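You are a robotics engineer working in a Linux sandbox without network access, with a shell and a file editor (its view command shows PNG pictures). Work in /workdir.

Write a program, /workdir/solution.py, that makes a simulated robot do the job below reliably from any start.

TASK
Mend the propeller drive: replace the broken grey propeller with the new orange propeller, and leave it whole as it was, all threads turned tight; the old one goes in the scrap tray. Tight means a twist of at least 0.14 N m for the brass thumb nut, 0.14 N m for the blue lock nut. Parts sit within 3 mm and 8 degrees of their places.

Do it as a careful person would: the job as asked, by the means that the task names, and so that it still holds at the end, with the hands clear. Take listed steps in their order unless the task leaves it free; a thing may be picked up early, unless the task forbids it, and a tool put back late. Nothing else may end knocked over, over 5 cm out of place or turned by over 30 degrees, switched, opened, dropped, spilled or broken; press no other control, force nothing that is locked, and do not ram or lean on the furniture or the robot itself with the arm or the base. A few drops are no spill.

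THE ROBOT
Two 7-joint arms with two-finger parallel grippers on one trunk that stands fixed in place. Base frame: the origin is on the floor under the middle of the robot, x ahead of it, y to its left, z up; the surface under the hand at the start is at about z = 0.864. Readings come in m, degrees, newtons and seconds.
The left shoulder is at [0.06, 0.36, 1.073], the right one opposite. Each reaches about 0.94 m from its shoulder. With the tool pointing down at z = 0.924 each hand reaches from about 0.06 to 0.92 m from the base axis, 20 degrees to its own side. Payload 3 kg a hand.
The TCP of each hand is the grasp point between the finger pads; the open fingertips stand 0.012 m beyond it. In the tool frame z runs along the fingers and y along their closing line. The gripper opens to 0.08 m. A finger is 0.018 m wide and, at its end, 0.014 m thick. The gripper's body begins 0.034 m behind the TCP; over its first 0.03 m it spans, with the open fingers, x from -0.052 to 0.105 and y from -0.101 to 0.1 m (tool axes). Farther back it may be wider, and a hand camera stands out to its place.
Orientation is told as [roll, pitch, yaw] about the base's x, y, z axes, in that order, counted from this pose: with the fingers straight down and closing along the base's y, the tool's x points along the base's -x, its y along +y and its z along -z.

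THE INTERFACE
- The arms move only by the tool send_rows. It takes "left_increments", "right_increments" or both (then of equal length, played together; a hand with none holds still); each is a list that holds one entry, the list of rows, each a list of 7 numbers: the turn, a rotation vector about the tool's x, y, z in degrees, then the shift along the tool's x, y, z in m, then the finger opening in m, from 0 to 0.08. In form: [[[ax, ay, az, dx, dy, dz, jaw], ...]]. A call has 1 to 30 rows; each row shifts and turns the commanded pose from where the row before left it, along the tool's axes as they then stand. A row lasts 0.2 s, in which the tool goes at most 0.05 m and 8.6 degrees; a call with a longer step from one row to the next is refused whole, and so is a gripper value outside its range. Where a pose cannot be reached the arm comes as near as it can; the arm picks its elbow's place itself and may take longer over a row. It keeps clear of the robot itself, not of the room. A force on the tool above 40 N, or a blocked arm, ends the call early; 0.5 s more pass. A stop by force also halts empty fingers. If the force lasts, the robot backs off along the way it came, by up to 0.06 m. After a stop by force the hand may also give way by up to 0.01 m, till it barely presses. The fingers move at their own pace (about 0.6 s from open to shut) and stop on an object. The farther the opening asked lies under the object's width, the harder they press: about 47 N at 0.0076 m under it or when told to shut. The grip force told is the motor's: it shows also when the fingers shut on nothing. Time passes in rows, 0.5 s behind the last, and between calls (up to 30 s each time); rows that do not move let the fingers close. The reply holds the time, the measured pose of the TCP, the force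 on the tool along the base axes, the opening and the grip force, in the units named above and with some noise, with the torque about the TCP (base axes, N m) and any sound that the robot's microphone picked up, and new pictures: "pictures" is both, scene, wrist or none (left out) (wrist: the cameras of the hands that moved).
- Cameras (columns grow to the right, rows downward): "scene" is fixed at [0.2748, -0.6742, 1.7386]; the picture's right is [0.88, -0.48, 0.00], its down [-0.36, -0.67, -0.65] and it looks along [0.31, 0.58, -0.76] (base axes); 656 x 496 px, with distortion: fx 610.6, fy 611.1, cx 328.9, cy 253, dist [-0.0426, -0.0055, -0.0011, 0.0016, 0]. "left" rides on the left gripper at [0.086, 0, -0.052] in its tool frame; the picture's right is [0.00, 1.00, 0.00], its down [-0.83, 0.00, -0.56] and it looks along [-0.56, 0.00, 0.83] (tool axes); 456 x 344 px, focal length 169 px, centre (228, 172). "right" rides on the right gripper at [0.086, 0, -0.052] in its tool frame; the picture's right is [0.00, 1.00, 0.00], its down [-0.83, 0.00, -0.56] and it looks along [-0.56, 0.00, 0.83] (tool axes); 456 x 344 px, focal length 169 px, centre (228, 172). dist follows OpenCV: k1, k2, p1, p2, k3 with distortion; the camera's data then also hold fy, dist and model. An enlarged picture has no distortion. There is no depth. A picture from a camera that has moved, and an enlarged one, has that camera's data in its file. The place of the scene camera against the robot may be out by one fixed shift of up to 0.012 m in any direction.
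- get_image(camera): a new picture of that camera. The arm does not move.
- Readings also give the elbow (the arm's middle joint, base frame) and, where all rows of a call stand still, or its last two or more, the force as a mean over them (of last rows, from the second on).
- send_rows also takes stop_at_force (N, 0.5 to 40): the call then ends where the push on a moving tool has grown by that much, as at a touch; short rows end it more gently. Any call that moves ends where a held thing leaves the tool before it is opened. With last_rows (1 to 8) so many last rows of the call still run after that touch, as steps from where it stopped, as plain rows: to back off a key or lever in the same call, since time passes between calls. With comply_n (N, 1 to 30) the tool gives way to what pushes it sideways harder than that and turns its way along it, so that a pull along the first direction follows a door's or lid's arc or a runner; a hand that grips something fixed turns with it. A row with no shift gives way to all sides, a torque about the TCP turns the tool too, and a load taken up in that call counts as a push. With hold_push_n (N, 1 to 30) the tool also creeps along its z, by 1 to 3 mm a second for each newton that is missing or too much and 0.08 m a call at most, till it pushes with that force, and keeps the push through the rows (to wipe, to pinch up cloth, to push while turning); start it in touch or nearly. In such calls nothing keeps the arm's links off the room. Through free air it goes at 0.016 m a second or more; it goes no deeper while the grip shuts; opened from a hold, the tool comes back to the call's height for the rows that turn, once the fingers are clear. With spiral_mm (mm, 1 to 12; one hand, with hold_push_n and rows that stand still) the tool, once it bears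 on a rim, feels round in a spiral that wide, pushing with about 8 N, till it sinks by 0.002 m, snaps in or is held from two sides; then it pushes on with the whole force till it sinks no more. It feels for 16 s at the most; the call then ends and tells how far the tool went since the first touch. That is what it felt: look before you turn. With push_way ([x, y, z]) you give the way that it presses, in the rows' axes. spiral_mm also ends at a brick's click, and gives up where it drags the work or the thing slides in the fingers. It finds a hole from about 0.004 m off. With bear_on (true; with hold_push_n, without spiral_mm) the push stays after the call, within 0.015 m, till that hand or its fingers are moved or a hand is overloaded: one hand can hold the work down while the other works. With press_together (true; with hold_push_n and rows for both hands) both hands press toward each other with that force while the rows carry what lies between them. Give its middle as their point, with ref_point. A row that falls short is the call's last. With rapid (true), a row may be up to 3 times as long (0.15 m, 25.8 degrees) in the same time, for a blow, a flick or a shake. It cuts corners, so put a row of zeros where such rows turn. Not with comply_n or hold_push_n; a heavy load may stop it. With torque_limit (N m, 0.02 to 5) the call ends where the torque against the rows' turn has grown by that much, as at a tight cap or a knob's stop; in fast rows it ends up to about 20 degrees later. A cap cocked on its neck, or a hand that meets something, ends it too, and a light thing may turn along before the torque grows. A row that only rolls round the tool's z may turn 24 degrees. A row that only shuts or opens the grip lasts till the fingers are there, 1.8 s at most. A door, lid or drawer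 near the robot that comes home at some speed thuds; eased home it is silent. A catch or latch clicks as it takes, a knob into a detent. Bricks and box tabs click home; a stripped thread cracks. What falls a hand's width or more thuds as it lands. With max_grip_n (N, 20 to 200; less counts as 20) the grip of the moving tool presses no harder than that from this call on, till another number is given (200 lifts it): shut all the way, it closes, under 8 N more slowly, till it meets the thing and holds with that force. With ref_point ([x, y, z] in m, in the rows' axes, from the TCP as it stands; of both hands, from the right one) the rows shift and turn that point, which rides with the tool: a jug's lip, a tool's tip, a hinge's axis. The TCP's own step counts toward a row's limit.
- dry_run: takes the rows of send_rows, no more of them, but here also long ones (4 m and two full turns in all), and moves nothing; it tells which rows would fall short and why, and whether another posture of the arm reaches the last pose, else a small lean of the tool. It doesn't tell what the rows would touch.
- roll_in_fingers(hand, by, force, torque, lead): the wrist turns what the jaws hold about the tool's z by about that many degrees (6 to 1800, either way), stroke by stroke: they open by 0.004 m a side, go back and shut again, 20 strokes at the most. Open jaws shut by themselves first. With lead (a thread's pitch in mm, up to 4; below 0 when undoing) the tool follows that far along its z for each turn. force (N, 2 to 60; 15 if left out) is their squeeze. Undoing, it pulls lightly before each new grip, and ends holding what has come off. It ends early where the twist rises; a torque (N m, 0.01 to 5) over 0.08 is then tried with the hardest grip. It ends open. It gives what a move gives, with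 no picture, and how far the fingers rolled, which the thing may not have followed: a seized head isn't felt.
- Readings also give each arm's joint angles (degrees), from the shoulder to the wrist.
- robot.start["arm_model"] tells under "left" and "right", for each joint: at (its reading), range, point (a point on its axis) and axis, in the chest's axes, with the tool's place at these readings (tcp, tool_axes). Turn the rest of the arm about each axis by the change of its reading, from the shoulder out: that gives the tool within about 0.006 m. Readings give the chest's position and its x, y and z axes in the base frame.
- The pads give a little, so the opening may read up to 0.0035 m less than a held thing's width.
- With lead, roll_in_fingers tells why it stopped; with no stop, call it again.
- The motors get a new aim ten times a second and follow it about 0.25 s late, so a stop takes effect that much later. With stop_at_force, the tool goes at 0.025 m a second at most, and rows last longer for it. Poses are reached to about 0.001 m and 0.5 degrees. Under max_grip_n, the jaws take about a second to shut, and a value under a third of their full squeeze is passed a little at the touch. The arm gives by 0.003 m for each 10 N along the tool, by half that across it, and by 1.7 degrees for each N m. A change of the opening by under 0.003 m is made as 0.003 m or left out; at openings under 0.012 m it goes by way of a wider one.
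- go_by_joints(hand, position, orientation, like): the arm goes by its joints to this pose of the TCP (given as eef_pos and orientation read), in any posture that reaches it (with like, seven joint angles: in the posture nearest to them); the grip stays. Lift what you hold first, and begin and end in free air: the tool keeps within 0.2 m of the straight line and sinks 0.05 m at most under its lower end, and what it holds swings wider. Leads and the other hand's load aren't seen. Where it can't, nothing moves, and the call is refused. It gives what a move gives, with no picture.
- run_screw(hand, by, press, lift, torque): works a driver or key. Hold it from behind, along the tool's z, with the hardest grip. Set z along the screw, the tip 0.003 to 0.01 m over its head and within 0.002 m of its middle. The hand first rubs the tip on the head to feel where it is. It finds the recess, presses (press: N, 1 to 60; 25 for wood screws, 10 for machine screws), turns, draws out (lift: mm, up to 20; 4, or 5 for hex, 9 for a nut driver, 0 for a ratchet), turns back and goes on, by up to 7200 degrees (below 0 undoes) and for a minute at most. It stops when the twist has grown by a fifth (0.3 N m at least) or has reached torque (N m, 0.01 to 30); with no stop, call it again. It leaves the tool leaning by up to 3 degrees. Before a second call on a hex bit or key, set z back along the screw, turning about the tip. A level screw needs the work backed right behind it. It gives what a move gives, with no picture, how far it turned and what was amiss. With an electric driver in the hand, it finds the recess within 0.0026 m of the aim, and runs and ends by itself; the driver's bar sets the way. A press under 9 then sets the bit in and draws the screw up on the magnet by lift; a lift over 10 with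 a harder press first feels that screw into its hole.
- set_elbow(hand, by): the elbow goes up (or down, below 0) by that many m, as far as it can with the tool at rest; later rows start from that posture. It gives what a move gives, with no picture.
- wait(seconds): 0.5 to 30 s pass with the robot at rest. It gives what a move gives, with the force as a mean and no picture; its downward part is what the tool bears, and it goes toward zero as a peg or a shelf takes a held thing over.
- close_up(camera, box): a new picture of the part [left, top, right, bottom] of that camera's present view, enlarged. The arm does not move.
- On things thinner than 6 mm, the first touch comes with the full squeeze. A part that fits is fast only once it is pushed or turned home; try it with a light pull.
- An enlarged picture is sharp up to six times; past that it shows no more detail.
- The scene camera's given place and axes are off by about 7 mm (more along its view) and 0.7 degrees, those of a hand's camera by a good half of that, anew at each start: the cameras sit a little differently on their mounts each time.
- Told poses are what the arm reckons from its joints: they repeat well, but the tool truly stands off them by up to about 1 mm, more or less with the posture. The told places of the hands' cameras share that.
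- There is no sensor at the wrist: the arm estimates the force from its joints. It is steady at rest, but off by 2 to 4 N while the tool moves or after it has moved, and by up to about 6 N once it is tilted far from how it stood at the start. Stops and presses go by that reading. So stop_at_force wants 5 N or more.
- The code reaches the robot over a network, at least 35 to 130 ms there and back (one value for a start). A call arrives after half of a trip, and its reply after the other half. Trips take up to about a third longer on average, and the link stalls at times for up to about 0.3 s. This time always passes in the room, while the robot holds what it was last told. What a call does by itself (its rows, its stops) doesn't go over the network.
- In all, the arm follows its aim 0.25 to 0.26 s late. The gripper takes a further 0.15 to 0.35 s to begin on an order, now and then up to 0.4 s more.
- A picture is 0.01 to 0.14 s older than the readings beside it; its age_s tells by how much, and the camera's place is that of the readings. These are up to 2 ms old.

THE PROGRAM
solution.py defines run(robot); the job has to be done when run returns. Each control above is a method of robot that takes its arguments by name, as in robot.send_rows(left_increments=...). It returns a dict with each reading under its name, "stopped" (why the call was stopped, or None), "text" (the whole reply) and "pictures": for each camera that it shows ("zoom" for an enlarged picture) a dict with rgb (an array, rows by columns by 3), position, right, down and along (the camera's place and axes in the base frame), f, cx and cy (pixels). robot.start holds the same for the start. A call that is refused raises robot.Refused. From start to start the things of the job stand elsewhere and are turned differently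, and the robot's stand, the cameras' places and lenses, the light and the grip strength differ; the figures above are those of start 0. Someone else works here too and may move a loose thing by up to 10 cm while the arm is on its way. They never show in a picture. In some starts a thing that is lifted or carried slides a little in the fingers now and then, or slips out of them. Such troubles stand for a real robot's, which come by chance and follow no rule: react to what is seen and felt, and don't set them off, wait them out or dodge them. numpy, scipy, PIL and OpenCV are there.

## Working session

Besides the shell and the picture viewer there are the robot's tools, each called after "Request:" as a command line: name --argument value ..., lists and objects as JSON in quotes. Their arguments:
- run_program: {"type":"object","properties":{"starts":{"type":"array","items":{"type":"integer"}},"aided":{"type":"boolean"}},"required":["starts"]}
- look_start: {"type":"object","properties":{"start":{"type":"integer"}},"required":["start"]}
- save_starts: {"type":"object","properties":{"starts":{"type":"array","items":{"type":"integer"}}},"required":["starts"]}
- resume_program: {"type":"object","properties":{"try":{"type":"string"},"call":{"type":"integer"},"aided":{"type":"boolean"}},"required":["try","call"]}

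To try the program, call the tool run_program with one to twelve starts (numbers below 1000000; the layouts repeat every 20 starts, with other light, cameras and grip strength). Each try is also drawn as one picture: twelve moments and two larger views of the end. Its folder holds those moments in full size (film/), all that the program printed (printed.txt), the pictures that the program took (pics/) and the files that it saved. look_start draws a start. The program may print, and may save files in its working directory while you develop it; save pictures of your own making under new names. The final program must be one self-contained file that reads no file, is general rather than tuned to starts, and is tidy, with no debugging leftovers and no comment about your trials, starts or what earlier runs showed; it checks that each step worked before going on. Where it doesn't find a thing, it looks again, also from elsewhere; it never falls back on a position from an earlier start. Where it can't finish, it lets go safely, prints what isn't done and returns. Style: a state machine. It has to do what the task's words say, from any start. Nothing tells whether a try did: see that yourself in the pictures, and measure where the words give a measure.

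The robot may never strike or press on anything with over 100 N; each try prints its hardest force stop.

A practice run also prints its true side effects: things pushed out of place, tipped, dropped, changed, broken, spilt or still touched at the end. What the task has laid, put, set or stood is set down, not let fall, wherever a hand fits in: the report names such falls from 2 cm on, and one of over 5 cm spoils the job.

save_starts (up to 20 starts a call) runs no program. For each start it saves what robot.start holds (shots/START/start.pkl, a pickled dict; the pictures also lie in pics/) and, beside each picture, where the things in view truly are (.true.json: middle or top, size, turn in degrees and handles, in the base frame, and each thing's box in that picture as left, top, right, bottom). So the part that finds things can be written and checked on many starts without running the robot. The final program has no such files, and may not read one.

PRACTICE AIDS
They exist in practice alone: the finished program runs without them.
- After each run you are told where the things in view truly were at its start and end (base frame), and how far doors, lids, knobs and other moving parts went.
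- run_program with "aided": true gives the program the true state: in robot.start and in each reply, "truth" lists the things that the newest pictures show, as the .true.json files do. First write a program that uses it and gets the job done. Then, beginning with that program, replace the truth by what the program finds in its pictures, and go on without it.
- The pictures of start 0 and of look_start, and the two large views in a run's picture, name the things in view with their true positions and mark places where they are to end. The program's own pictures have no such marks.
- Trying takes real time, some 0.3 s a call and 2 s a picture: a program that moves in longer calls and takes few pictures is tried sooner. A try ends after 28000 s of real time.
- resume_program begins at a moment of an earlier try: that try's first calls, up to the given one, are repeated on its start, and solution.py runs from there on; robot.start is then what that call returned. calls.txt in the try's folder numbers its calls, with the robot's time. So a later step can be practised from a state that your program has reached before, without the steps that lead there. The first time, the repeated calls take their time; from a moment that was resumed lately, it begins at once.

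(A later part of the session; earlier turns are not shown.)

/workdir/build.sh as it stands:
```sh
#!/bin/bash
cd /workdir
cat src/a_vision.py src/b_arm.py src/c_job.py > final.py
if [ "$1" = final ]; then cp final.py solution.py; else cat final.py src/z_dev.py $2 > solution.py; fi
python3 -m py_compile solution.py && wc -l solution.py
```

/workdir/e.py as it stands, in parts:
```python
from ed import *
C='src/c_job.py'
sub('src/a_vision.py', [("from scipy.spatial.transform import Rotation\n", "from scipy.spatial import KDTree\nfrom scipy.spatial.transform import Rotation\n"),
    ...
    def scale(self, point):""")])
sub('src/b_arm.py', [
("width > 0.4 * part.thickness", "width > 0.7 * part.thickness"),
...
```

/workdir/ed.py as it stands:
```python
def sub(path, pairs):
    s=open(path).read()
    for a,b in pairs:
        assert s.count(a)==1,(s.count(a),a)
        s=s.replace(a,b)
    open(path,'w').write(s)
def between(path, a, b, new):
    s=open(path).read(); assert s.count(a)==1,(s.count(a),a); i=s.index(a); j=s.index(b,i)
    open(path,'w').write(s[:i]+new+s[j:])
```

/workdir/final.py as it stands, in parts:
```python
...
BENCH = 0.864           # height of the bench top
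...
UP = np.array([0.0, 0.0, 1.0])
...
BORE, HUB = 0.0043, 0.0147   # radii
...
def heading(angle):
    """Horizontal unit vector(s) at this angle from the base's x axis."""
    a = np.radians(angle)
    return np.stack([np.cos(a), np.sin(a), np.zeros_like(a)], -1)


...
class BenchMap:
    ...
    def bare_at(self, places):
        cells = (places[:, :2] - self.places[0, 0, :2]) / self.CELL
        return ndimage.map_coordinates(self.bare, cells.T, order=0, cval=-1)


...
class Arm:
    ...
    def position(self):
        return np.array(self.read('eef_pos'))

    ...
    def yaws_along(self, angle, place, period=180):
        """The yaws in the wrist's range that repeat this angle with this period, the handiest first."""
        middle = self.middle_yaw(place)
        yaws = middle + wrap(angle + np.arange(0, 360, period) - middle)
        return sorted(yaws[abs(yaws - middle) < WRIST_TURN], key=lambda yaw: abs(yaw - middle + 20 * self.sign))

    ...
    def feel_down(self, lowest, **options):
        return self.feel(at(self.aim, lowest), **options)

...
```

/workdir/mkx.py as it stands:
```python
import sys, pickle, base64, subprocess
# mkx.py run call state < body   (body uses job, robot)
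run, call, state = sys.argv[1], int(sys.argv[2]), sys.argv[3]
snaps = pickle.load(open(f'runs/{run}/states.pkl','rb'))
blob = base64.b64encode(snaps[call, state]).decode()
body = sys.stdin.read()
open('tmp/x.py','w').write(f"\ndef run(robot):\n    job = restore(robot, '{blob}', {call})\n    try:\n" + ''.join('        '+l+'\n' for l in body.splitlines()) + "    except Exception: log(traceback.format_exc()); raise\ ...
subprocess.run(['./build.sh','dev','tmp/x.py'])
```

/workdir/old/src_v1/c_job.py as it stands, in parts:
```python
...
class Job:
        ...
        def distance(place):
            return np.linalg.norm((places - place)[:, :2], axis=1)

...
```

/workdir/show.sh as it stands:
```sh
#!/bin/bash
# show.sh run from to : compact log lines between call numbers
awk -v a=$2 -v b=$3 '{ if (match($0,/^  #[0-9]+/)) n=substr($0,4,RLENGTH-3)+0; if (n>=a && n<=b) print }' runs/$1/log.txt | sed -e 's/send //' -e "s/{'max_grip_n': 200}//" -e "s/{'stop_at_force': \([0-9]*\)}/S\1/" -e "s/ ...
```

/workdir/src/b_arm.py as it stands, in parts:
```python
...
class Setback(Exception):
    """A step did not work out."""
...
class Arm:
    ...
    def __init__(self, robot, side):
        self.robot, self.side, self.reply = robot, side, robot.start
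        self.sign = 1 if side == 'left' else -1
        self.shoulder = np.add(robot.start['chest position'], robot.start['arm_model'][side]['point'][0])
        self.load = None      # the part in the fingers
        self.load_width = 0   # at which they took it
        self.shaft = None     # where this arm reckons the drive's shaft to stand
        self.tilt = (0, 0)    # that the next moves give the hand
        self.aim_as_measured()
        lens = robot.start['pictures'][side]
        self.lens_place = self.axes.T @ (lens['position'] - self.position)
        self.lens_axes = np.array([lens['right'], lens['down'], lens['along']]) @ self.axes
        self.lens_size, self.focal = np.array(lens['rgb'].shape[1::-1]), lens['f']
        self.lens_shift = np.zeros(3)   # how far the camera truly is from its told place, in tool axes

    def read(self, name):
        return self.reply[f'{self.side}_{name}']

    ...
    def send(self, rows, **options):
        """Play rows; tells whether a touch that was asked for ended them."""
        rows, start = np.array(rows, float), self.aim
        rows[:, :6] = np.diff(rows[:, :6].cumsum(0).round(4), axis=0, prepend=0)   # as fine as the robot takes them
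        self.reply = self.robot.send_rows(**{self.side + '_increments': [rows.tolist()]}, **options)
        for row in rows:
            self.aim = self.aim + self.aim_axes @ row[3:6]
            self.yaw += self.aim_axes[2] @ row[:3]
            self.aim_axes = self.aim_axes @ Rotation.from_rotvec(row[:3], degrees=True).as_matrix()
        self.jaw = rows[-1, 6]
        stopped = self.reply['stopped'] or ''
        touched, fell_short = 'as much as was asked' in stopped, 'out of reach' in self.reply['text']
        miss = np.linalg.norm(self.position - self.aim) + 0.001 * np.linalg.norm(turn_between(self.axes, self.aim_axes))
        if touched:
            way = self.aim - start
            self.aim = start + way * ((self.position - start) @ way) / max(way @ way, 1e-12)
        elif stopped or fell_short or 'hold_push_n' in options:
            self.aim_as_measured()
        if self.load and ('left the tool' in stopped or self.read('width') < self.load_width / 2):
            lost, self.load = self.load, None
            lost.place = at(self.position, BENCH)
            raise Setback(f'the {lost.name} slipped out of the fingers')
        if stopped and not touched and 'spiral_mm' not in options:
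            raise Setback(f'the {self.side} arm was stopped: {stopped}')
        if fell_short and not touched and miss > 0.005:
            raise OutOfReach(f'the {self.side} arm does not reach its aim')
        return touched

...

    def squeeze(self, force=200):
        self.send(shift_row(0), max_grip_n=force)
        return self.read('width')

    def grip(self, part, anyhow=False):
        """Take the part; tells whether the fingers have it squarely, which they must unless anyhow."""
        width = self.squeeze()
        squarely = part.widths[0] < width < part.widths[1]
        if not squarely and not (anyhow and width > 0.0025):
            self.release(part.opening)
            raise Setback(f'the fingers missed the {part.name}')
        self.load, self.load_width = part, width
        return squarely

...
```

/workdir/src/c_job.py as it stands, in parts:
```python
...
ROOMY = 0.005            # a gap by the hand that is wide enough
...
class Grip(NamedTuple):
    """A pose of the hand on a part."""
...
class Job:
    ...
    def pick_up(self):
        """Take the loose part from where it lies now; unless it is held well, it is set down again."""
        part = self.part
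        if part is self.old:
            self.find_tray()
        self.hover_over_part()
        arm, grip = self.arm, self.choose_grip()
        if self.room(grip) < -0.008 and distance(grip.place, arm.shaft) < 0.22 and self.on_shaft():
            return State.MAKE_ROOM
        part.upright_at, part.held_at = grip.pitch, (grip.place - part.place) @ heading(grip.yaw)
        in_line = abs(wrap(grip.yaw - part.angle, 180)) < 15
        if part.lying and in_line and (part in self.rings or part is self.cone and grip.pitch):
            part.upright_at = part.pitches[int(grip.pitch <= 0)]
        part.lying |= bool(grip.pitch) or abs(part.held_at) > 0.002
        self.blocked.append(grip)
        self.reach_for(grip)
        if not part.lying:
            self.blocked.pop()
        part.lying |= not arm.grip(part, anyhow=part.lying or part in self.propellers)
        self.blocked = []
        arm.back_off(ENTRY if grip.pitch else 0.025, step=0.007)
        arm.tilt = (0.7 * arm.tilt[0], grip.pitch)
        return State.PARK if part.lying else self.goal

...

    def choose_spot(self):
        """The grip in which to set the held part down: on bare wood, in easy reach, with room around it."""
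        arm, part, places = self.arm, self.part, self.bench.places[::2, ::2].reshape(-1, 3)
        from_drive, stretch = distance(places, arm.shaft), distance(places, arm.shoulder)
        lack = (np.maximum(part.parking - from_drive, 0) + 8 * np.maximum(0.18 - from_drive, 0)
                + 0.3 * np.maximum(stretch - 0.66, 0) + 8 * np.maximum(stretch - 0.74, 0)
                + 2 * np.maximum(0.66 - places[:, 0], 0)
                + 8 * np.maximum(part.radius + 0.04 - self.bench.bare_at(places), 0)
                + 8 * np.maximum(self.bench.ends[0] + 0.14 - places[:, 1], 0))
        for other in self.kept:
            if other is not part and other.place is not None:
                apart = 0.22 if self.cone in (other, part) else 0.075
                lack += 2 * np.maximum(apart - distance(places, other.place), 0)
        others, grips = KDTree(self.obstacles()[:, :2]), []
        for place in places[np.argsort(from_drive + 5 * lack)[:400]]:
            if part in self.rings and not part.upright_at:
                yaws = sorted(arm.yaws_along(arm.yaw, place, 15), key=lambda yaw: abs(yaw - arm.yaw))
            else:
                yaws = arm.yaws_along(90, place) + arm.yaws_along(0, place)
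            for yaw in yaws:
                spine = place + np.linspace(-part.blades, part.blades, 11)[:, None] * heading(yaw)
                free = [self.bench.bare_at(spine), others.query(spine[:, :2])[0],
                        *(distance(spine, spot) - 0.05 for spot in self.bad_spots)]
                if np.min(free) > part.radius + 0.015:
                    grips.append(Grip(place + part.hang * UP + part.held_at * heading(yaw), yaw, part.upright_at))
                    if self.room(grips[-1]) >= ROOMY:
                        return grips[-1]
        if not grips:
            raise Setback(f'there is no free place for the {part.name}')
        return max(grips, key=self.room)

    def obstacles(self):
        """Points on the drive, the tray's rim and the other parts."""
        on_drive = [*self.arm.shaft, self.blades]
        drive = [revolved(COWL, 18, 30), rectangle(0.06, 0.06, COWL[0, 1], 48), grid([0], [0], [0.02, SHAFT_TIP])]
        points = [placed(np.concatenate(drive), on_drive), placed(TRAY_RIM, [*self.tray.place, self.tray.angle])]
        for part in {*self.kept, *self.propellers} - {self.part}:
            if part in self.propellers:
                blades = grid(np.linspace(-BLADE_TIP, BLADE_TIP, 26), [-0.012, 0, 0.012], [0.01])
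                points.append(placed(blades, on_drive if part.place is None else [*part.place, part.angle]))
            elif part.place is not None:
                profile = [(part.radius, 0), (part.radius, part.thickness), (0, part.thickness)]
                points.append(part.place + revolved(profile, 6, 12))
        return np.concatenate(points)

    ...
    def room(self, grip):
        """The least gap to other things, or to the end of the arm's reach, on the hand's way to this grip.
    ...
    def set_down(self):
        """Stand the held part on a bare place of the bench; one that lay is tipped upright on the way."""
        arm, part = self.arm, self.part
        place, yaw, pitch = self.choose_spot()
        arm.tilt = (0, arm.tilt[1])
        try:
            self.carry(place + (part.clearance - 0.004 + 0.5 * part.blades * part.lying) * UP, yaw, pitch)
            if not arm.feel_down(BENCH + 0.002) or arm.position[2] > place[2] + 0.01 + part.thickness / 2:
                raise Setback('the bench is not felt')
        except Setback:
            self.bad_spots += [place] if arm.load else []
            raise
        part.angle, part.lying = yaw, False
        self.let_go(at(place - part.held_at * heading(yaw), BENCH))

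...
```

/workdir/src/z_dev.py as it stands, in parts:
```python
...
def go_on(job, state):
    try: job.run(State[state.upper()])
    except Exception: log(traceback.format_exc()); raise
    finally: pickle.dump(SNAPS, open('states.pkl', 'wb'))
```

```bash
cd /workdir && ./show.sh 036_start10 296 420 170 | grep -v "TRUE [^n]" | head -150
```

```text
#297 t462 l n3 p[0.5939,0.0775,1.0826] o[-0.1,0.0,-0.1] F[-1.4,0.4,0.9] w0.0435 g0 J26  
TRUE new [0.594,0.079,0.87] -87.0 0
#298 t463 l n2 p[0.5931,0.0781,0.9938] o[0.0,0.0,-0.1] F[0.0,-0.2,0.3] w0.0435 g0 J26  
#299 close_up left p001_pick_up_new
LOCATE prop [0.5927 0.0797 0.8678] ang 93.4 col 0.50 edge 0.73
#300 t467 l n8 p[0.5931,0.0781,0.9935] o[-0.1,0.1,179.5] F[-1.4,-0.1,0.6] w0.0435 g0 J-151  
#301 t468 l n1 p[0.5931,0.0783,0.9934] o[-0.1,0.1,179.8] F[-1.5,0.2,0.5] w0.0435 g0 J-151  
#302 close_up left p002_pick_up_new
LOCATE prop [0.5922 0.0792 0.8622] ang 93.4 col 0.69 edge 0.63
POSTURE [0.591 0.119 0.88 ] [-87.   0.] room 0.003
#303 t471 l n4 p[0.5935,0.0785,0.9932] o[0.1,-0.2,-86.2] F[0.0,-2.1,0.8] w0.0476 g0 J-59  
#304 t472 l n1 p[0.5847,0.1186,0.9931] o[4.9,-0.2,-86.5] F[-0.4,-0.8,0.1] w0.0476 g0 J-60  
#305 t474 l n11 p[0.5857,0.1188,0.9394] o[4.9,-0.1,-86.4] F[0.5,-0.9,1.5] w0.0476 g0 J-59 S5 
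#306 t477 l n12 p[0.5912,0.119,0.8801] o[4.9,-0.1,-86.4] F[-0.7,0.1,1.4] w0.0476 g0 J-60 S5 
#307 t479 l n1 p[0.5945,0.1188,0.8908] o[5.8,-0.4,-86.7] F[3.3,2.5,19.3] w0.0031 g44 J-61  
TRUE new [0.597,0.078,0.879] -89.0 56
#308 t480 l n4 p[0.589,0.1197,0.9048] o[4.9,-0.1,-86.9] F[-0.5,-0.5,1.2] w0.0031 g43 J-61  
TRUE new [0.59,0.079,0.893] -89.0 59
STATE park new propeller call 308
POSTURE [0.816 0.172 0.878] [-180.    0.] room 0.005
#309 t484 l n15 p[0.5887,0.1194,1.0544] o[0.0,0.2,-86.7] F[-1.9,-0.3,-0.2] w0.0031 g44 J-62  
TRUE new [0.589,0.079,1.043] -89.0 64
#310 t484 l n1 p[0.5887,0.1193,1.0541] o[0.0,0.2,-86.7] F[-1.8,-0.4,-0.1] w0.0031 g44 J-62  
TRUE new [0.589,0.079,1.042] -89.0 64
#311 t486 l n4 p[0.5885,0.1194,1.0541] o[0.3,0.1,-179.6] F[-1.4,-1.0,0.0] w0.0031 g44 J-155  
TRUE new [0.549,0.119,1.043] 178.0 65
#312 t487 l n1 p[0.5885,0.1193,1.054] o[0.3,0.1,179.9] F[-0.5,-1.0,0.3] w0.0031 g44 J-156  
TRUE new [0.549,0.12,1.042] 178.0 65
#313 t489 l n9 p[0.8167,0.1722,0.9509] o[0.2,0.2,179.8] F[-1.1,-0.5,2.0] w0.0031 g44 J-167  
TRUE new [0.777,0.173,0.939] 178.0 65
#314 t496 l n30 p[0.8161,0.1717,0.8918] o[0.2,0.2,179.8] F[0.1,-1.0,0.4] w0.0027 g44 J-167 S5 
TRUE new [0.777,0.172,0.88] 178.0 65
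#315 t497 l n13 p[0.8163,0.1716,0.8918] o[0.2,0.2,179.8] F[0.3,-1.4,0.7] w0.0027 g44 J-167 S5 ['row 3: TOUCH']
#316 t498 l n13 p[0.8164,0.1716,0.8918] o[0.2,0.2,179.8] F[0.5,-1.4,1.1] w0.0027 g44 J-167 S5 ['row 3: TOUCH']
#317 t500 l n1 p[0.8163,0.1716,0.8917] o[0.2,0.3,179.8] F[0.2,-1.3,0.6] w0.0445 g0 J-167  
TRUE new [0.776,0.181,0.87] 176.0 0
#318 t501 l n3 p[0.8164,0.1714,0.9113] o[0.2,0.3,179.8] F[-0.5,-0.3,-0.1] w0.0445 g0 J-166  
#319 t502 l n3 p[0.8159,0.1723,0.9943] o[0.2,0.3,179.8] F[-1.2,-0.7,-0.2] w0.0445 g0 J-166  
#320 t504 l n8 p[0.8157,0.1719,0.9928] o[-0.1,0.0,0.5] F[-1.0,-0.1,1.0] w0.0445 g0 J7  
#321 t505 l n1 p[0.7758,0.1719,0.9944] o[-0.2,-0.1,0.0] F[-1.9,-0.7,0.4] w0.0445 g0 J6  
#322 close_up left p003_park_new
LOCATE prop [0.7753 0.1812 0.8686] ang -2.8 col 0.56 edge 0.58
#323 t509 l n8 p[0.776,0.1713,0.9937] o[-0.1,0.1,179.7] F[-1.8,0.6,-0.4] w0.0445 g0 J-165  
#324 t510 l n1 p[0.7762,0.1721,0.9933] o[-0.1,0.0,179.9] F[-1.3,0.1,1.1] w0.0445 g0 J-165  
#325 close_up left p004_park_new
LOCATE prop [0.7769 0.1808 0.8678] ang 176.1 col 0.39 edge 0.61
STATE pick_up new propeller call 325
#326 t514 l n8 p[0.7759,0.1724,0.9937] o[-0.1,-0.3,0.3] F[-1.2,-0.8,1.4] w0.0445 g0 J6  
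#327 t514 l n1 p[0.7764,0.1809,0.9963] o[-0.1,-0.2,-0.2] F[-1.2,-1.0,0.6] w0.0445 g0 J5  
#328 close_up left p005_pick_up_new
LOCATE prop [0.7778 0.1815 0.8643] ang -3.8 col 0.47 edge 0.65
#329 t518 l n8 p[0.7761,0.1811,0.9969] o[0.0,0.3,179.5] F[-1.6,-1.2,-1.1] w0.0445 g0 J-166  
#330 t519 l n1 p[0.7762,0.181,0.9968] o[0.1,0.2,-180.0] F[-1.7,-0.5,-0.8] w0.0445 g0 J-166  
#331 close_up left p006_pick_up_new
LOCATE prop [0.7771 0.1812 0.8677] ang 176.1 col 0.36 edge 0.62
POSTURE [0.817 0.179 0.881] [-4.  0.] room 0.005
#332 t523 l n8 p[0.7759,0.1813,0.9958] o[0.0,-0.1,-3.5] F[-0.2,-1.2,1.0] w0.0483 g0 J1  
#333 t524 l n1 p[0.8163,0.1788,0.9966] o[0.3,0.1,-3.9] F[-0.3,1.3,-0.1] w0.0483 g0 J2  
#334 t527 l n12 p[0.8169,0.1786,0.9409] o[0.3,0.2,-3.9] F[-0.2,-2.1,1.0] w0.0483 g0 J2 S5 
#335 t530 l n13 p[0.8171,0.1785,0.8811] o[0.3,0.1,-3.9] F[-0.2,0.0,1.2] w0.0483 g0 J1 S5 
#336 t532 l n1 p[0.8181,0.1758,0.8921] o[-0.3,-0.5,-3.9] F[-4.0,-2.2,17.3] w0.0041 g44 J1  
TRUE new [0.777,0.179,0.878] 170.0 36
#337 t533 l n4 p[0.8164,0.1783,0.906] o[0.3,0.1,-3.9] F[-0.9,-0.8,0.9] w0.0017 g43 J2  
TRUE new [0.775,0.182,0.889] 174.0 67
SETBACK the new propeller slipped out of the fingers
STATE recover new propeller call 337
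#338 t535 l n1 p[0.8163,0.1784,0.9058] o[0.3,0.1,-3.9] F[-1.2,-0.9,1.1] w0.0435 g0 J2  
TRUE new [0.776,0.189,0.87] 180.0 0
#339 t537 l n6 p[0.803,0.1823,1.0815] o[0.3,0.1,-3.9] F[-0.9,-0.2,-0.3] w0.0435 g0 J4  
#340 t538 l n1 p[0.7979,0.1832,1.1017] o[0.3,0.1,-4.0] F[-1.1,-0.3,0.4] w0.0435 g0 J4  
#341 t540 l n8 p[0.4997,0.3398,1.2225] o[-0.3,-0.3,-0.1] F[-0.4,-1.3,0.6] w0.0435 g0 J14  
#342 t542 go_b l n0 p[0.5001,0.3403,1.2235] o[0.2,-0.1,-0.2] F[-1.9,0.1,0.9] w0.0435 g0 J-1 {'hand': 'left','position': [0.5,0.34,1.224],'orientation': [0,0,0],'like': [3
#343 t544 r n1 p[0.5003,-0.3396,1.2237] o[0.2,0.0,0.2] F[-1.2,0.5,-0.4] w0.0439 g0 J12  
#344 t544 l n1 p[0.5001,0.3404,1.2235] o[-0.2,0.2,-0.2] F[-1.2,-0.5,1.9] w0.0435 g0 J-1  
STATE search new propeller call 344
#345 t546 l n6 p[0.6908,0.1781,1.1451] o[-0.2,0.2,-0.1] F[-1.4,-0.7,2.3] w0.0799 g0 J19  
#346 close_up left p007_search_new
LOCATE prop [0.7757 0.1887 0.864 ] ang 0.1 col 0.59 edge 0.55
STATE pick_up new propeller call 346
#347 t549 l n3 p[0.7746,0.189,1.0833] o[-0.3,0.2,0.3] F[-1.2,0.2,0.8] w0.0439 g0 J18  
#348 t550 l n2 p[0.7761,0.1893,0.9936] o[0.1,-0.3,0.0] F[-1.2,-0.2,1.6] w0.0439 g0 J18  
#349 close_up left p008_pick_up_new
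LOCATE prop [0.7804 0.1912 0.855 ] ang 3.9 col 0.35 edge 0.32
LOCATE prop [0.7812 0.1903 0.8583] ang 182.9 col 0.30 edge 0.42
#350 t555 l n8 p[0.7759,0.1894,0.993] o[0.1,-0.2,179.7] F[-0.4,0.1,-0.3] w0.0439 g0 J-152  
#351 t556 l n1 p[0.7759,0.1891,0.9932] o[0.1,-0.2,-179.8] F[-0.6,0.2,0.1] w0.0439 g0 J-152  
#352 close_up left p009_pick_up_new
LOCATE prop [0.7737 0.1896 0.8622] ang 180.0 col 0.54 edge 0.61
POSTURE [0.816 0.191 0.882] [1. 0.] room 0.005
#353 t560 l n8 p[0.7761,0.189,0.9938] o[-0.4,0.0,2.1] F[-0.9,0.3,1.4] w0.0479 g0 J20  
#354 t561 l n1 p[0.8161,0.1905,0.9945] o[-0.4,0.1,1.5] F[-0.8,-1.0,1.3] w0.0479 g0 J18  
#355 t564 l n11 p[0.817,0.1917,0.9415] o[-0.3,0.0,1.5] F[0.5,0.1,0.2] w0.0479 g0 J18 S5 
#356 t567 l n13 p[0.8168,0.1912,0.8821] o[-0.3,0.0,1.5] F[-0.4,0.3,-0.3] w0.0479 g0 J19 S5 
#357 t568 l n1 p[0.8179,0.1882,0.8922] o[-0.8,-0.6,1.3] F[-0.7,-1.0,4.1] w0.0085 g4 J19  ['stops so far: 1,the hardest at 40 N','row 1: the force on the tool passed its l
TRUE new [0.777,0.189,0.878] 176.0 37
SETBACK the left arm was stopped: row 1: the force on the tool passed its limit at 40 N (the readings are from after the stop)
STATE recover new propeller call 357
#358 t569 l n1 p[0.8173,0.1913,0.8845] o[-0.6,0.0,1.4] F[-0.8,0.8,1.2] w0.0442 g0 J19  ['stops so far: 2,the hardest at 40 N','row 1: the force on the tool passed its lim
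TRUE new [0.776,0.19,0.87] 172.0 0
SETBACK the left arm was stopped: row 1: the force on the tool passed its limit at 40 N (the readings are from after the stop)
STATE recover new propeller call 358
#359 t570 l n1 p[0.8171,0.1913,0.884] o[-0.6,0.0,1.4] F[-1.1,0.3,2.0] w0.0439 g0 J19  ['stops so far: 2,the hardest at 40 N']
TRUE new [0.775,0.191,0.87] 173.0 0
#360 t572 l n7 p[0.8056,0.193,1.082] o[-0.7,0.0,1.3] F[-2.4,-1.6,0.6] w0.0439 g0 J17  ['stops so far: 2,the hardest at 40 N']
#361 t573 r n1 p[0.5004,-0.34,1.2237] o[0.2,0.0,0.2] F[0.6,-0.6,0.1] w0.0439 g0 J12  ['stops so far: 2,the hardest at 40 N']
#362 t573 l n1 p[0.8056,0.1932,1.0818] o[0.1,0.1,1.3] F[-2.4,-0.7,0.8] w0.0439 g0 J17  ['stops so far: 2,the hardest at 40 N']
STATE search new propeller call 362
#363 t575 l n3 p[0.7855,0.1977,1.1438] o[0.1,0.1,1.3] F[-1.7,-1.5,2.1] w0.0439 g0 J17  ['stops so far: 2,the hardest at 40 N']
#364 t577 l n3 p[0.6897,0.1889,1.1433] o[0.0,0.0,0.1] F[-1.0,-2.2,1.0] w0.0799 g0 J18  ['stops so far: 2,the hardest at 40 N']
#365 close_up left p010_search_new
LOCATE prop [0.7757 0.1902 0.864 ] ang 173.7 col 0.55 edge 0.55
STATE pick_up new propeller call 365
#366 t580 l n3 p[0.7755,0.1897,1.0833] o[0.0,0.0,0.0] F[-1.3,-0.6,1.9] w0.0439 g0 J17  ['stops so far: 2,the hardest at 40 N']
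#367 t581 l n2 p[0.7754,0.19,0.9949] o[0.1,0.0,0.1] F[-1.5,0.7,0.5] w0.0439 g0 J19  ['stops so far: 2,the hardest at 40 N']
#368 close_up left p011_pick_up_new
LOCATE prop [0.7774 0.1914 0.8618] ang -6.2 col 0.19 edge 0.61
#369 t585 l n8 p[0.7757,0.1896,0.9951] o[-0.1,0.2,179.6] F[-1.8,-0.2,1.3] w0.0439 g0 J-152  ['stops so far: 2,the hardest at 40 N']
#370 t586 l n1 p[0.7759,0.1904,0.9948] o[-0.1,0.2,180.0] F[-1.4,0.7,1.2] w0.0439 g0 J-152  ['stops so far: 2,the hardest at 40 N']
#371 close_up left p012_pick_up_new
LOCATE prop [0.7735 0.1908 0.8622] ang 173.6 col 0.62 edge 0.62
POSTURE [0.815 0.187 0.881] [-186.    0.] room 0.005
#372 t589 l n1 p[0.8152,0.1852,0.9949] o[-0.6,0.2,173.5] F[-0.9,-1.3,0.9] w0.0479 g0 J-161  ['stops so far: 2,the hardest at 40 N']
#373 t592 l n11 p[0.8147,0.186,0.941] o[-0.7,0.2,173.6] F[-0.9,-0.1,1.1] w0.0479 g0 J-160 S5 ['stops so far: 2,the hardest at 40 N']
#374 t595 l n13 p[0.8154,0.1869,0.8809] o[-0.7,0.2,173.6] F[-2.5,-1.0,1.6] w0.0479 g0 J-159 S5 ['stops so far: 2,the hardest at 40 N']
#375 t596 l n1 p[0.8166,0.1837,0.8911] o[0.0,0.7,173.8] F[-1.6,-3.6,16.3] w0.0041 g44 J-159  ['stops so far: 2,the hardest at 40 N']
TRUE new [0.776,0.189,0.878] 168.0 37
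#376 t598 l n4 p[0.8152,0.1867,0.9055] o[-0.6,0.0,173.7] F[-0.2,0.4,0.8] w0.0020 g44 J-160  ['stops so far: 2,the hardest at 40 N']
TRUE new [0.775,0.192,0.89] 171.0 63
SETBACK the new propeller slipped out of the fingers
STATE recover new propeller call 376
#377 t599 l n1 p[0.8148,0.1867,0.9061] o[-0.6,0.0,173.7] F[-0.2,-0.1,1.3] w0.0442 g0 J-160  ['stops so far: 2,the hardest at 40 N']
TRUE new [0.777,0.201,0.876] -166.0 24
#378 t601 l n6 p[0.8046,0.1884,1.0829] o[-0.5,0.0,173.7] F[-1.4,-2.0,0.0] w0.0442 g0 J-164  ['stops so far: 2,the hardest at 40 N']
#379 t602 l n1 p[0.7995,0.19,1.1018] o[0.1,0.2,173.6] F[-0.2,-0.4,1.3] w0.0442 g0 J-164  ['stops so far: 2,the hardest at 40 N']
#380 t604 l n8 p[0.799,0.1901,1.1015] o[0.1,0.0,0.5] F[-1.3,-0.8,0.9] w0.0442 g0 J18  ['stops so far: 2,the hardest at 40 N']
#381 t606 l n8 p[0.4994,0.3401,1.2235] o[-0.2,-0.4,0.1] F[-1.3,-0.3,-0.1] w0.0442 g0 J-3  ['stops so far: 2,the hardest at 40 N']
#382 t607 r n1 p[0.5004,-0.3402,1.224] o[0.2,0.0,0.2] F[-1.3,-1.0,1.6] w0.0439 g0 J12  ['stops so far: 2,the hardest at 40 N']
#383 t608 l n1 p[0.4998,0.3398,1.2238] o[-0.1,-0.2,0.0] F[-1.9,-0.2,0.4] w0.0442 g0 J-3  ['stops so far: 2,the hardest at 40 N']
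STATE search new propeller call 383
#384 t610 l n6 p[0.69,0.188,1.1441] o[0.0,-0.1,0.1] F[0.6,-0.7,2.3] w0.0799 g0 J20  ['stops so far: 2,the hardest at 40 N']
#385 close_up left p013_search_new
LOCATE prop [0.7798 0.2025 0.864 ] ang 15.9 col 0.49 edge 0.37
STATE pick_up new propeller call 385
#386 t613 l n3 p[0.7795,0.2029,1.0827] o[0.0,0.0,0.0] F[-1.6,0.4,2.1] w0.0439 g0 J18  ['stops so far: 2,the hardest at 40 N']
#387 t615 l n2 p[0.7792,0.2026,0.9934] o[0.1,-0.1,0.1] F[-0.1,-0.2,1.4] w0.0439 g0 J20  ['stops so far: 2,the hardest at 40 N']
#388 close_up left p014_pick_up_new
LOCATE prop [0.7872 0.203  0.8539] ang 16.1 col 0.45 edge 0.34
LOCATE prop [0.8002 0.1993 0.8302] ang 197.8 col 0.32 edge 0.34
#389 t621 l n8 p[0.7792,0.2026,0.9929] o[-0.1,0.0,179.6] F[-2.0,-0.8,1.2] w0.0439 g0 J-150  ['stops so far: 2,the hardest at 40 N']
#390 t622 l n1 p[0.7792,0.2022,0.9934] o[0.0,0.0,-179.9] F[-1.8,-0.7,1.0] w0.0439 g0 J-150  ['stops so far: 2,the hardest at 40 N']
```

```bash
cd /workdir && grep -h -B2 "SETBACK.*slipped" runs/034_start*/log.txt runs/029_start*/log.txt | grep -o " w0\.[0-9]* g[0-9]*" | sort | uniq -c | sort -k2 | head -30
```

```text
      1  w0.0000 g25
      2  w0.0000 g26
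      8  w0.0000 g27
      6  w0.0000 g28
      4  w0.0000 g29
      4  w0.0000 g30
      2  w0.0000 g31
      8  w0.0000 g32
      3  w0.0000 g33
      3  w0.0000 g35
      1  w0.0000 g36
      1  w0.0068 g0
      1  w0.0254 g40
      1  w0.0305 g0
      1  w0.0306 g0
      3  w0.0307 g0
      1  w0.0333 g0
      4  w0.0334 g0
      2  w0.0335 g0
      5  w0.0336 g0
      1  w0.0337 g0
```

```bash
cd /workdir && python3 - <<'E'
from ed import *
sub('src/b_arm.py', [
("""        self.load_width = 0   # at which they took it
""", """        self.lost_under = 0   # an opening that tells that it is gone
"""),
("self.read('width') < self.load_width / 2", "self.read('width') < self.lost_under"),
("""    def grip(self, part, anyhow=False):
""", """    def grip(self, part, anyhow=False, force=200):
"""),
("""        width = self.squeeze()
        squarely""", """        width = self.squeeze(force)
        squarely"""),
("(anyhow and width > 0.0025)", "(anyhow and width > 0.002)"),
("self.load, self.load_width = part, width", "self.load, self.lost_under = part, width / 2 if squarely else 0.001"),
("def squeeze(self, force=200):", "def squeeze(self, force):"),
])
sub('src/c_job.py', [
("""        part.lying |= not arm.grip(part, anyhow=part.lying or part in self.propellers)
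""", """        force = 20 if abs(part.held_at) > HUB else 200   # a blade rolls in the fingers
        part.lying |= not arm.grip(part, part.lying or part in self.propellers, force)
"""),
("""                    grips.append(Grip(place + part.hang * UP + part.held_at * heading(yaw), yaw, part.upright_at))
                    if self.room(grips[-1]) >= ROOMY:
                        return grips[-1]
        if not grips:
            raise Setback(f'there is no free place for the {part.name}')
        return max(grips, key=self.room)
""", """                    middle = place + part.hang * UP
                    grip = Grip(middle + part.held_at * heading(yaw), yaw, part.upright_at)
                    later = [Grip(middle + drift * heading(yaw + 90), yaw) for drift in (-0.012, 0.012) if part.lying]
                    choices.append((min(map(self.room, [grip, *later])), grip))
                    if choices[-1][0] >= ROOMY:
                        return grip
        if not choices:
            raise Setback(f'there is no free place for the {part.name}')
        return max(choices, key=lambda choice: choice[0])[1]
"""),
("others, grips = KDTree(self.obstacles()[:, :2]), []", "others, choices = KDTree(self.obstacles()[:, :2]), []"),
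])
E
grep -n "squeeze(" src/*.py; python3 mkx.py 034_start10 296 pick_up <<'E'
for a in job.arms: a.lost_under = 0
go_on(job, 'pick_up')
E
```

```text
src/b_arm.py:216:    def squeeze(self, force):
src/b_arm.py:222:        width = self.squeeze(force)
src/c_job.py:705:            arm.squeeze(20)
src/c_job.py:803:            if arm.squeeze(30) < 0.004:
1638 solution.py
```

Request:
resume_program --try "034_start10" --call 296 --aided true

```text
start 10: the program ran to its end; ended at 546 s after 38 calls; force stops 0; side effects: none; picture: runs/037_start10/film.png
truly, at the start (base frame, m): new orange propeller middle [0.63, -0.28, 0.89], turned -90.0 degrees; spinner cone middle [0.675, 0.02, 1.013], turned -90.0 degrees; broken grey propeller middle [0.675, 0.039, 0.982], turned -90.0 degrees; scrap tray top [0.645, 0.36, 0.868], turned -90.0 degrees; scrap tray middle [0.645, 0.36, 0.875], turned -90.0 degrees
truly, at the end (base frame, m): new orange propeller middle [0.758, 0.167, 0.87], turned 175.0 degrees; propeller washer middle [0.769, 0.298, 0.866], turned -90.0 degrees; brass thumb nut middle [0.762, 0.224, 0.869], turned 51.0 degrees; blue lock nut middle [0.761, 0.452, 0.869], turned 98.0 degrees; spinner cone middle [0.665, 0.66, 0.901], turned -90.0 degrees; broken grey propeller middle [0.646, 0.377, 0.874], turned -91.0 degrees; scrap tray top [0.645, 0.36, 0.868], turned -90.0 degrees; scrap tray middle [0.645, 0.36, 0.875], turned -90.0 degrees; propeller leaflet middle [0.808, -0.35, 0.997], turned -95.0 degrees
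truly, parts that move: upper right workbench drawer slides from 0 (shut) to 300 (open) mm: 0 at the start, 0 to 0 on the way, 0 at the end; lower right workbench drawer slides from 0 (shut) to 300 (open) mm: 0 at the start, 0 to 0 on the way, 0 at the end; upper left workbench drawer slides from 0 (shut) to 300 (open) mm: 0 at the start, 0 to 0 on the way, 0 at the end; lower left workbench drawer slides from 0 (shut) to 300 (open) mm: 0 at the start, 0 to 0 on the way, 0 at the end
PARK: the bench is not felt
PARK: the bench is not felt
PARK: there is no free place for the new propeller
PARK: there is no free place for the new propeller
PARK: there is no free place for the new propeller
PARK: there is no free place for the new propeller
PARK: there is no free place for the new propeller
PARK: there is no free place for the new propeller
Not done: fit the new propeller; fit the washer; fit the brass thumb nut; fit the blue lock nut; fit the spinner cone
GIVE_UP: there is no free place for the new propeller
```

```bash
cd /workdir && ./show.sh 037_start10 302 340 170 | grep -v "TRUE [^n]" | head -80
```

```text
#302 close_up left p002_pick_up_new
LOCATE prop [0.5917 0.0794 0.8618] ang 93.3 col 0.70 edge 0.64
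POSTURE [0.591 0.12  0.88 ] [-87.   0.] room 0.003
#303 t471 l n4 p[0.5931,0.0782,0.9938] o[0.1,-0.1,-86.0] F[0.0,-2.0,1.6] w0.0476 g0 J-59  
#304 t472 l n1 p[0.5861,0.1187,0.9945] o[5.0,-0.1,-86.5] F[-0.6,-0.5,0.6] w0.0476 g0 J-60  
#305 t475 l n11 p[0.5857,0.1186,0.9401] o[5.0,-0.1,-86.5] F[-1.5,-2.6,1.7] w0.0476 g0 J-59 S5 
#306 t478 l n13 p[0.5908,0.1186,0.8809] o[5.0,-0.1,-86.5] F[1.4,-0.1,1.1] w0.0476 g0 J-60 S5 
#307 t481 l n1 p[0.5923,0.1194,0.886] o[5.8,-0.2,-86.5] F[3.0,0.9,7.8] w0.0078 g20 J-60 {'max_grip_n': 20} 
TRUE new [0.595,0.079,0.874] -92.0 18
#308 t483 l n4 p[0.5892,0.1193,0.905] o[5.0,-0.1,-86.6] F[-0.1,0.0,0.1] w0.0027 g17 J-60  
TRUE new [0.591,0.079,0.89] -90.0 58
STATE park new propeller call 308
POSTURE [0.816 0.404 0.878] [-90.   0.] room 0.005
#309 t488 l n18 p[0.8167,0.4032,0.9507] o[0.1,-0.1,-89.9] F[-1.1,-2.2,1.4] w0.0027 g18 J-96  
TRUE new [0.815,0.363,0.935] -93.0 63
#310 t495 l n30 p[0.8168,0.4039,0.8955] o[0.1,-0.1,-89.8] F[-0.1,-1.0,1.8] w0.0027 g18 J-97 S5 ['row 30: TOUCH']
TRUE new [0.816,0.364,0.88] -92.0 63
#311 t496 l n15 p[0.8165,0.4035,0.8955] o[0.1,-0.1,-89.9] F[0.5,-1.1,1.7] w0.0027 g19 J-97 S5 ['row 4: TOUCH']
TRUE new [0.815,0.363,0.88] -92.0 64
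SETBACK the bench is not felt
STATE recover new propeller call 311
#312 t500 l n19 p[0.8164,0.4037,1.0816] o[0.1,-0.1,-89.9] F[-2.1,-0.3,0.8] w0.0027 g17 J-96  
TRUE new [0.815,0.364,1.066] -92.0 64
#313 t502 r n1 p[0.5005,-0.3396,1.2239] o[0.2,0.0,0.2] F[0.9,0.4,0.0] w0.0439 g0 J12  
STATE park new propeller call 313
POSTURE [0.816 0.156 0.878] [-180.    0.] room 0.002
#314 t504 l n1 p[0.8163,0.4038,1.0543] o[0.1,-0.1,-89.9] F[-1.9,1.7,-0.3] w0.0027 g18 J-96  
TRUE new [0.815,0.364,1.039] -92.0 64
#315 t506 l n4 p[0.8157,0.4039,1.0537] o[0.0,0.0,180.0] F[-2.1,-0.5,-0.9] w0.0027 g18 J-183  
TRUE new [0.777,0.405,1.038] 177.0 64
#316 t507 l n1 p[0.8157,0.4039,1.0539] o[0.0,0.0,180.0] F[-2.1,-0.5,-1.0] w0.0027 g18 J-183  
TRUE new [0.777,0.405,1.039] 177.0 64
#317 t509 l n9 p[0.8157,0.156,0.9504] o[0.0,0.0,180.0] F[-1.8,1.1,-0.3] w0.0027 g18 J-163  
TRUE new [0.776,0.157,0.935] 177.0 64
#318 t516 l n30 p[0.8159,0.1559,0.8955] o[0.0,-0.1,-180.0] F[-2.3,-1.2,2.4] w0.0027 g18 J-163 S5 ['row 30: TOUCH']
TRUE new [0.777,0.156,0.88] 177.0 64
#319 t517 l n15 p[0.8158,0.1559,0.8955] o[0.0,-0.1,-180.0] F[-2.5,-1.2,2.3] w0.0027 g18 J-163 S5 ['row 3: TOUCH']
TRUE new [0.776,0.156,0.88] 177.0 64
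SETBACK the bench is not felt
STATE recover new propeller call 319
#320 t521 l n19 p[0.7981,0.1614,1.0813] o[0.0,0.0,179.9] F[-0.3,-0.4,0.8] w0.0027 g18 J-163  
TRUE new [0.759,0.162,1.066] 177.0 64
#321 t522 r n1 p[0.5004,-0.3399,1.2239] o[0.2,0.0,0.2] F[-1.3,0.5,1.9] w0.0439 g0 J12  
STATE park new propeller call 321
SETBACK there is no free place for the new propeller
STATE recover new propeller call 321
#322 t523 r n1 p[0.5004,-0.3399,1.2239] o[0.2,0.0,0.2] F[-1.3,0.5,1.8] w0.0439 g0 J12  
STATE park new propeller call 322
SETBACK there is no free place for the new propeller
STATE recover new propeller call 322
#323 t524 r n1 p[0.5004,-0.3399,1.2239] o[0.2,0.0,0.2] F[-1.3,0.5,1.8] w0.0439 g0 J12  
STATE park new propeller call 323
SETBACK there is no free place for the new propeller
STATE recover new propeller call 323
#324 t525 r n1 p[0.5004,-0.3399,1.2239] o[0.2,0.0,0.2] F[-1.3,0.5,1.8] w0.0439 g0 J12  
STATE park new propeller call 324
SETBACK there is no free place for the new propeller
STATE recover new propeller call 324
#325 t526 r n1 p[0.5004,-0.3399,1.2239] o[0.2,0.0,0.2] F[-1.3,0.5,1.7] w0.0439 g0 J12  
STATE park new propeller call 325
SETBACK there is no free place for the new propeller
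STATE recover new propeller call 325
#326 t526 r n1 p[0.5004,-0.3399,1.2239] o[0.2,0.0,0.2] F[-1.2,0.5,1.8] w0.0439 g0 J12  
STATE park new propeller call 326
SETBACK there is no free place for the new propeller
STATE give_up new propeller call 326
SETBACK there is no free place for the new propeller
STATE clear new propeller call 326
#327 t533 l n30 p[0.7981,0.1612,0.9345] o[0.0,0.0,-180.0] F[0.0,-0.7,1.5] w0.0027 g18 J-162 S5 
TRUE new [0.759,0.162,0.919] 177.0 64
#328 t536 l n12 p[0.7981,0.1607,0.8953] o[0.0,0.0,-180.0] F[-1.8,-0.4,2.6] w0.0027 g18 J-162 S5 ['row 10: TOUCH']
TRUE new [0.758,0.161,0.88] 177.0 64
#329 t537 l n4 p[0.798,0.1607,0.8953] o[0.0,0.0,-179.9] F[-0.8,-0.1,2.2] w0.0027 g18 J-162 S5 ['row 2: TOUCH']
#330 t538 l n1 p[0.798,0.1607,0.8953] o[0.0,-0.1,-180.0] F[-0.8,-0.1,1.7] w0.0442 g0 J-162  
TRUE new [0.758,0.167,0.87] 175.0 0
#331 t540 l n7 p[0.792,0.1629,1.1017] o[0.1,0.0,179.9] F[-1.2,-0.2,1.0] w0.0442 g0 J-163  
#332 t542 l n8 p[0.7925,0.1624,1.1012] o[-0.2,0.0,0.5] F[-1.4,-1.3,0.8] w0.0442 g0 J13  
#333 t545 l n8 p[0.5006,0.3394,1.2235] o[-0.1,0.0,-0.1] F[-1.0,0.5,2.4] w0.0442 g0 J9  
#334 t546 r n1 p[0.5004,-0.3399,1.2239] o[0.2,0.0,0.2] F[-0.8,-1.6,2.8] w0.0439 g0 J12  
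```

```bash
cd /workdir && python3 - <<'E'
from ed import *
between('src/c_job.py', "    def choose_spot(self):", "    def obstacles(self):", '''    def free_spots(self):
        """Places on the bare wood where the held part fits, each with a yaw; the handiest come first."""
        arm, part, places = self.arm, self.part, self.bench.places[::2, ::2].reshape(-1, 3)
        from_drive, stretch = distance(places, arm.shaft), distance(places, arm.shoulder)
        lack = (np.maximum(part.parking - from_drive, 0) + 8 * np.maximum(0.18 - from_drive, 0)
                + 0.3 * np.maximum(stretch - 0.66, 0) + 8 * np.maximum(stretch - 0.74, 0)
                + 2 * np.maximum(0.66 - places[:, 0], 0)
                + 8 * np.maximum(part.radius + 0.04 - self.bench.bare_at(places), 0)
                + 8 * np.maximum(self.bench.ends[0] + 0.14 - places[:, 1], 0))
        for other in self.kept:
            if other is not part and other.place is not None:
                apart = 0.22 if self.cone in (other, part) else 0.075
                lack += 2 * np.maximum(apart - distance(places, other.place), 0)
        others = KDTree(self.obstacles()[:, :2])
        for place in places[np.argsort(from_drive + 5 * lack)[:2000]]:
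            if part in self.rings and not part.upright_at:
                yaws = sorted(arm.yaws_along(arm.yaw, place, 15), key=lambda yaw: abs(yaw - arm.yaw))
            else:
                yaws = arm.yaws_along(90, place) + arm.yaws_along(0, place)
            for yaw in yaws:
                spine = place + np.linspace(-part.blades, part.blades, 11)[:, None] * heading(yaw)
                free = [self.bench.bare_at(spine), others.query(spine[:, :2])[0],
                        *(distance(spine, spot) - 0.05 for spot in self.bad_spots)]
                if np.min(free) > part.radius + 0.015:
                    yield place, yaw

    def choose_spot(self):
        """The grip in which to set the held part down, with room for the hand now and when it comes back."""
        part, choices = self.part, []
        for place, yaw in self.free_spots():
            middle = place + part.hang * UP
            grip = Grip(middle + part.held_at * heading(yaw), yaw, part.upright_at)
            later = [Grip(middle + drift * heading(yaw + 90), yaw) for drift in (-0.012, 0.012) if part.lying]
            choices.append((min(map(self.room, [grip, *later])), grip))
            if choices[-1][0] >= ROOMY:
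                break
        if not choices:
            raise Setback(f'there is no free place for the {part.name}')
        return max(choices, key=lambda choice: choice[0])[1]

''')
sub('src/c_job.py', [
("""            if not arm.feel_down(BENCH + 0.002) or arm.position[2] > place[2] + 0.01 + part.thickness / 2:
""", """            if not arm.feel_down(BENCH + 0.002) or arm.position[2] > place[2] + 0.012 + part.radius:
"""),])
E
python3 mkx.py 034_start10 296 pick_up <<'E'
for a in job.arms: a.lost_under = 0
go_on(job, 'pick_up')
E
```

```text
1644 solution.py
```

Request:
resume_program --try "034_start10" --call 296 --aided true

```text
start 10: the program ran to its end; ended at 941 s after 253 calls; force stops 0; side effects: none; picture: runs/038_start10/film.png
truly, at the start (base frame, m): new orange propeller middle [0.63, -0.28, 0.89], turned -90.0 degrees; spinner cone middle [0.675, 0.02, 1.013], turned -90.0 degrees; broken grey propeller middle [0.675, 0.039, 0.982], turned -90.0 degrees; scrap tray top [0.645, 0.36, 0.868], turned -90.0 degrees; scrap tray middle [0.645, 0.36, 0.875], turned -90.0 degrees
truly, at the end (base frame, m): new orange propeller middle [0.675, 0.02, 0.982], turned -90.0 degrees; propeller washer middle [0.675, 0.02, 0.991], turned -90.0 degrees; brass thumb nut middle [0.675, 0.02, 0.999], turned 48.0 degrees; blue lock nut middle [0.675, 0.02, 1.01], turned 98.0 degrees; spinner cone middle [0.675, 0.02, 1.013], turned -91.0 degrees; broken grey propeller middle [0.646, 0.377, 0.874], turned -91.0 degrees; scrap tray top [0.645, 0.36, 0.868], turned -90.0 degrees; scrap tray middle [0.645, 0.36, 0.875], turned -90.0 degrees; propeller leaflet middle [0.808, -0.35, 0.997], turned -95.0 degrees
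truly, parts that move: upper right workbench drawer slides from 0 (shut) to 300 (open) mm: 0 at the start, 0 to 0 on the way, 0 at the end; lower right workbench drawer slides from 0 (shut) to 300 (open) mm: 0 at the start, 0 to 0 on the way, 0 at the end; upper left workbench drawer slides from 0 (shut) to 300 (open) mm: 0 at the start, 0 to 0 on the way, 0 at the end; lower left workbench drawer slides from 0 (shut) to 300 (open) mm: 0 at the start, 0 to 0 on the way, 0 at the end; vice jaw slides from 0 (shut) to 80 (open) mm: 0 at the start, 0 to 0 on the way, 0 at the end; vice handle turns from 0 (shut) to 7200 (open) degrees: 0 at the start, 0 to 0 on the way, 0 at the end
The propeller is replaced.
```

```bash
cd /workdir && python3 - <<'E'
from ed import *
sub('src/c_job.py', [
("""            if not arm.feel_down(BENCH + 0.002) or arm.position[2] > place[2] + 0.012 + part.radius:
""", """            highest = place[2] + 0.01 + part.thickness / 2 + 0.008 * part.lying
            if not arm.feel_down(BENCH + 0.002) or arm.position[2] > highest:
"""),])
E
./build.sh dev src/z_cone.py
```

```text
1670 solution.py
```

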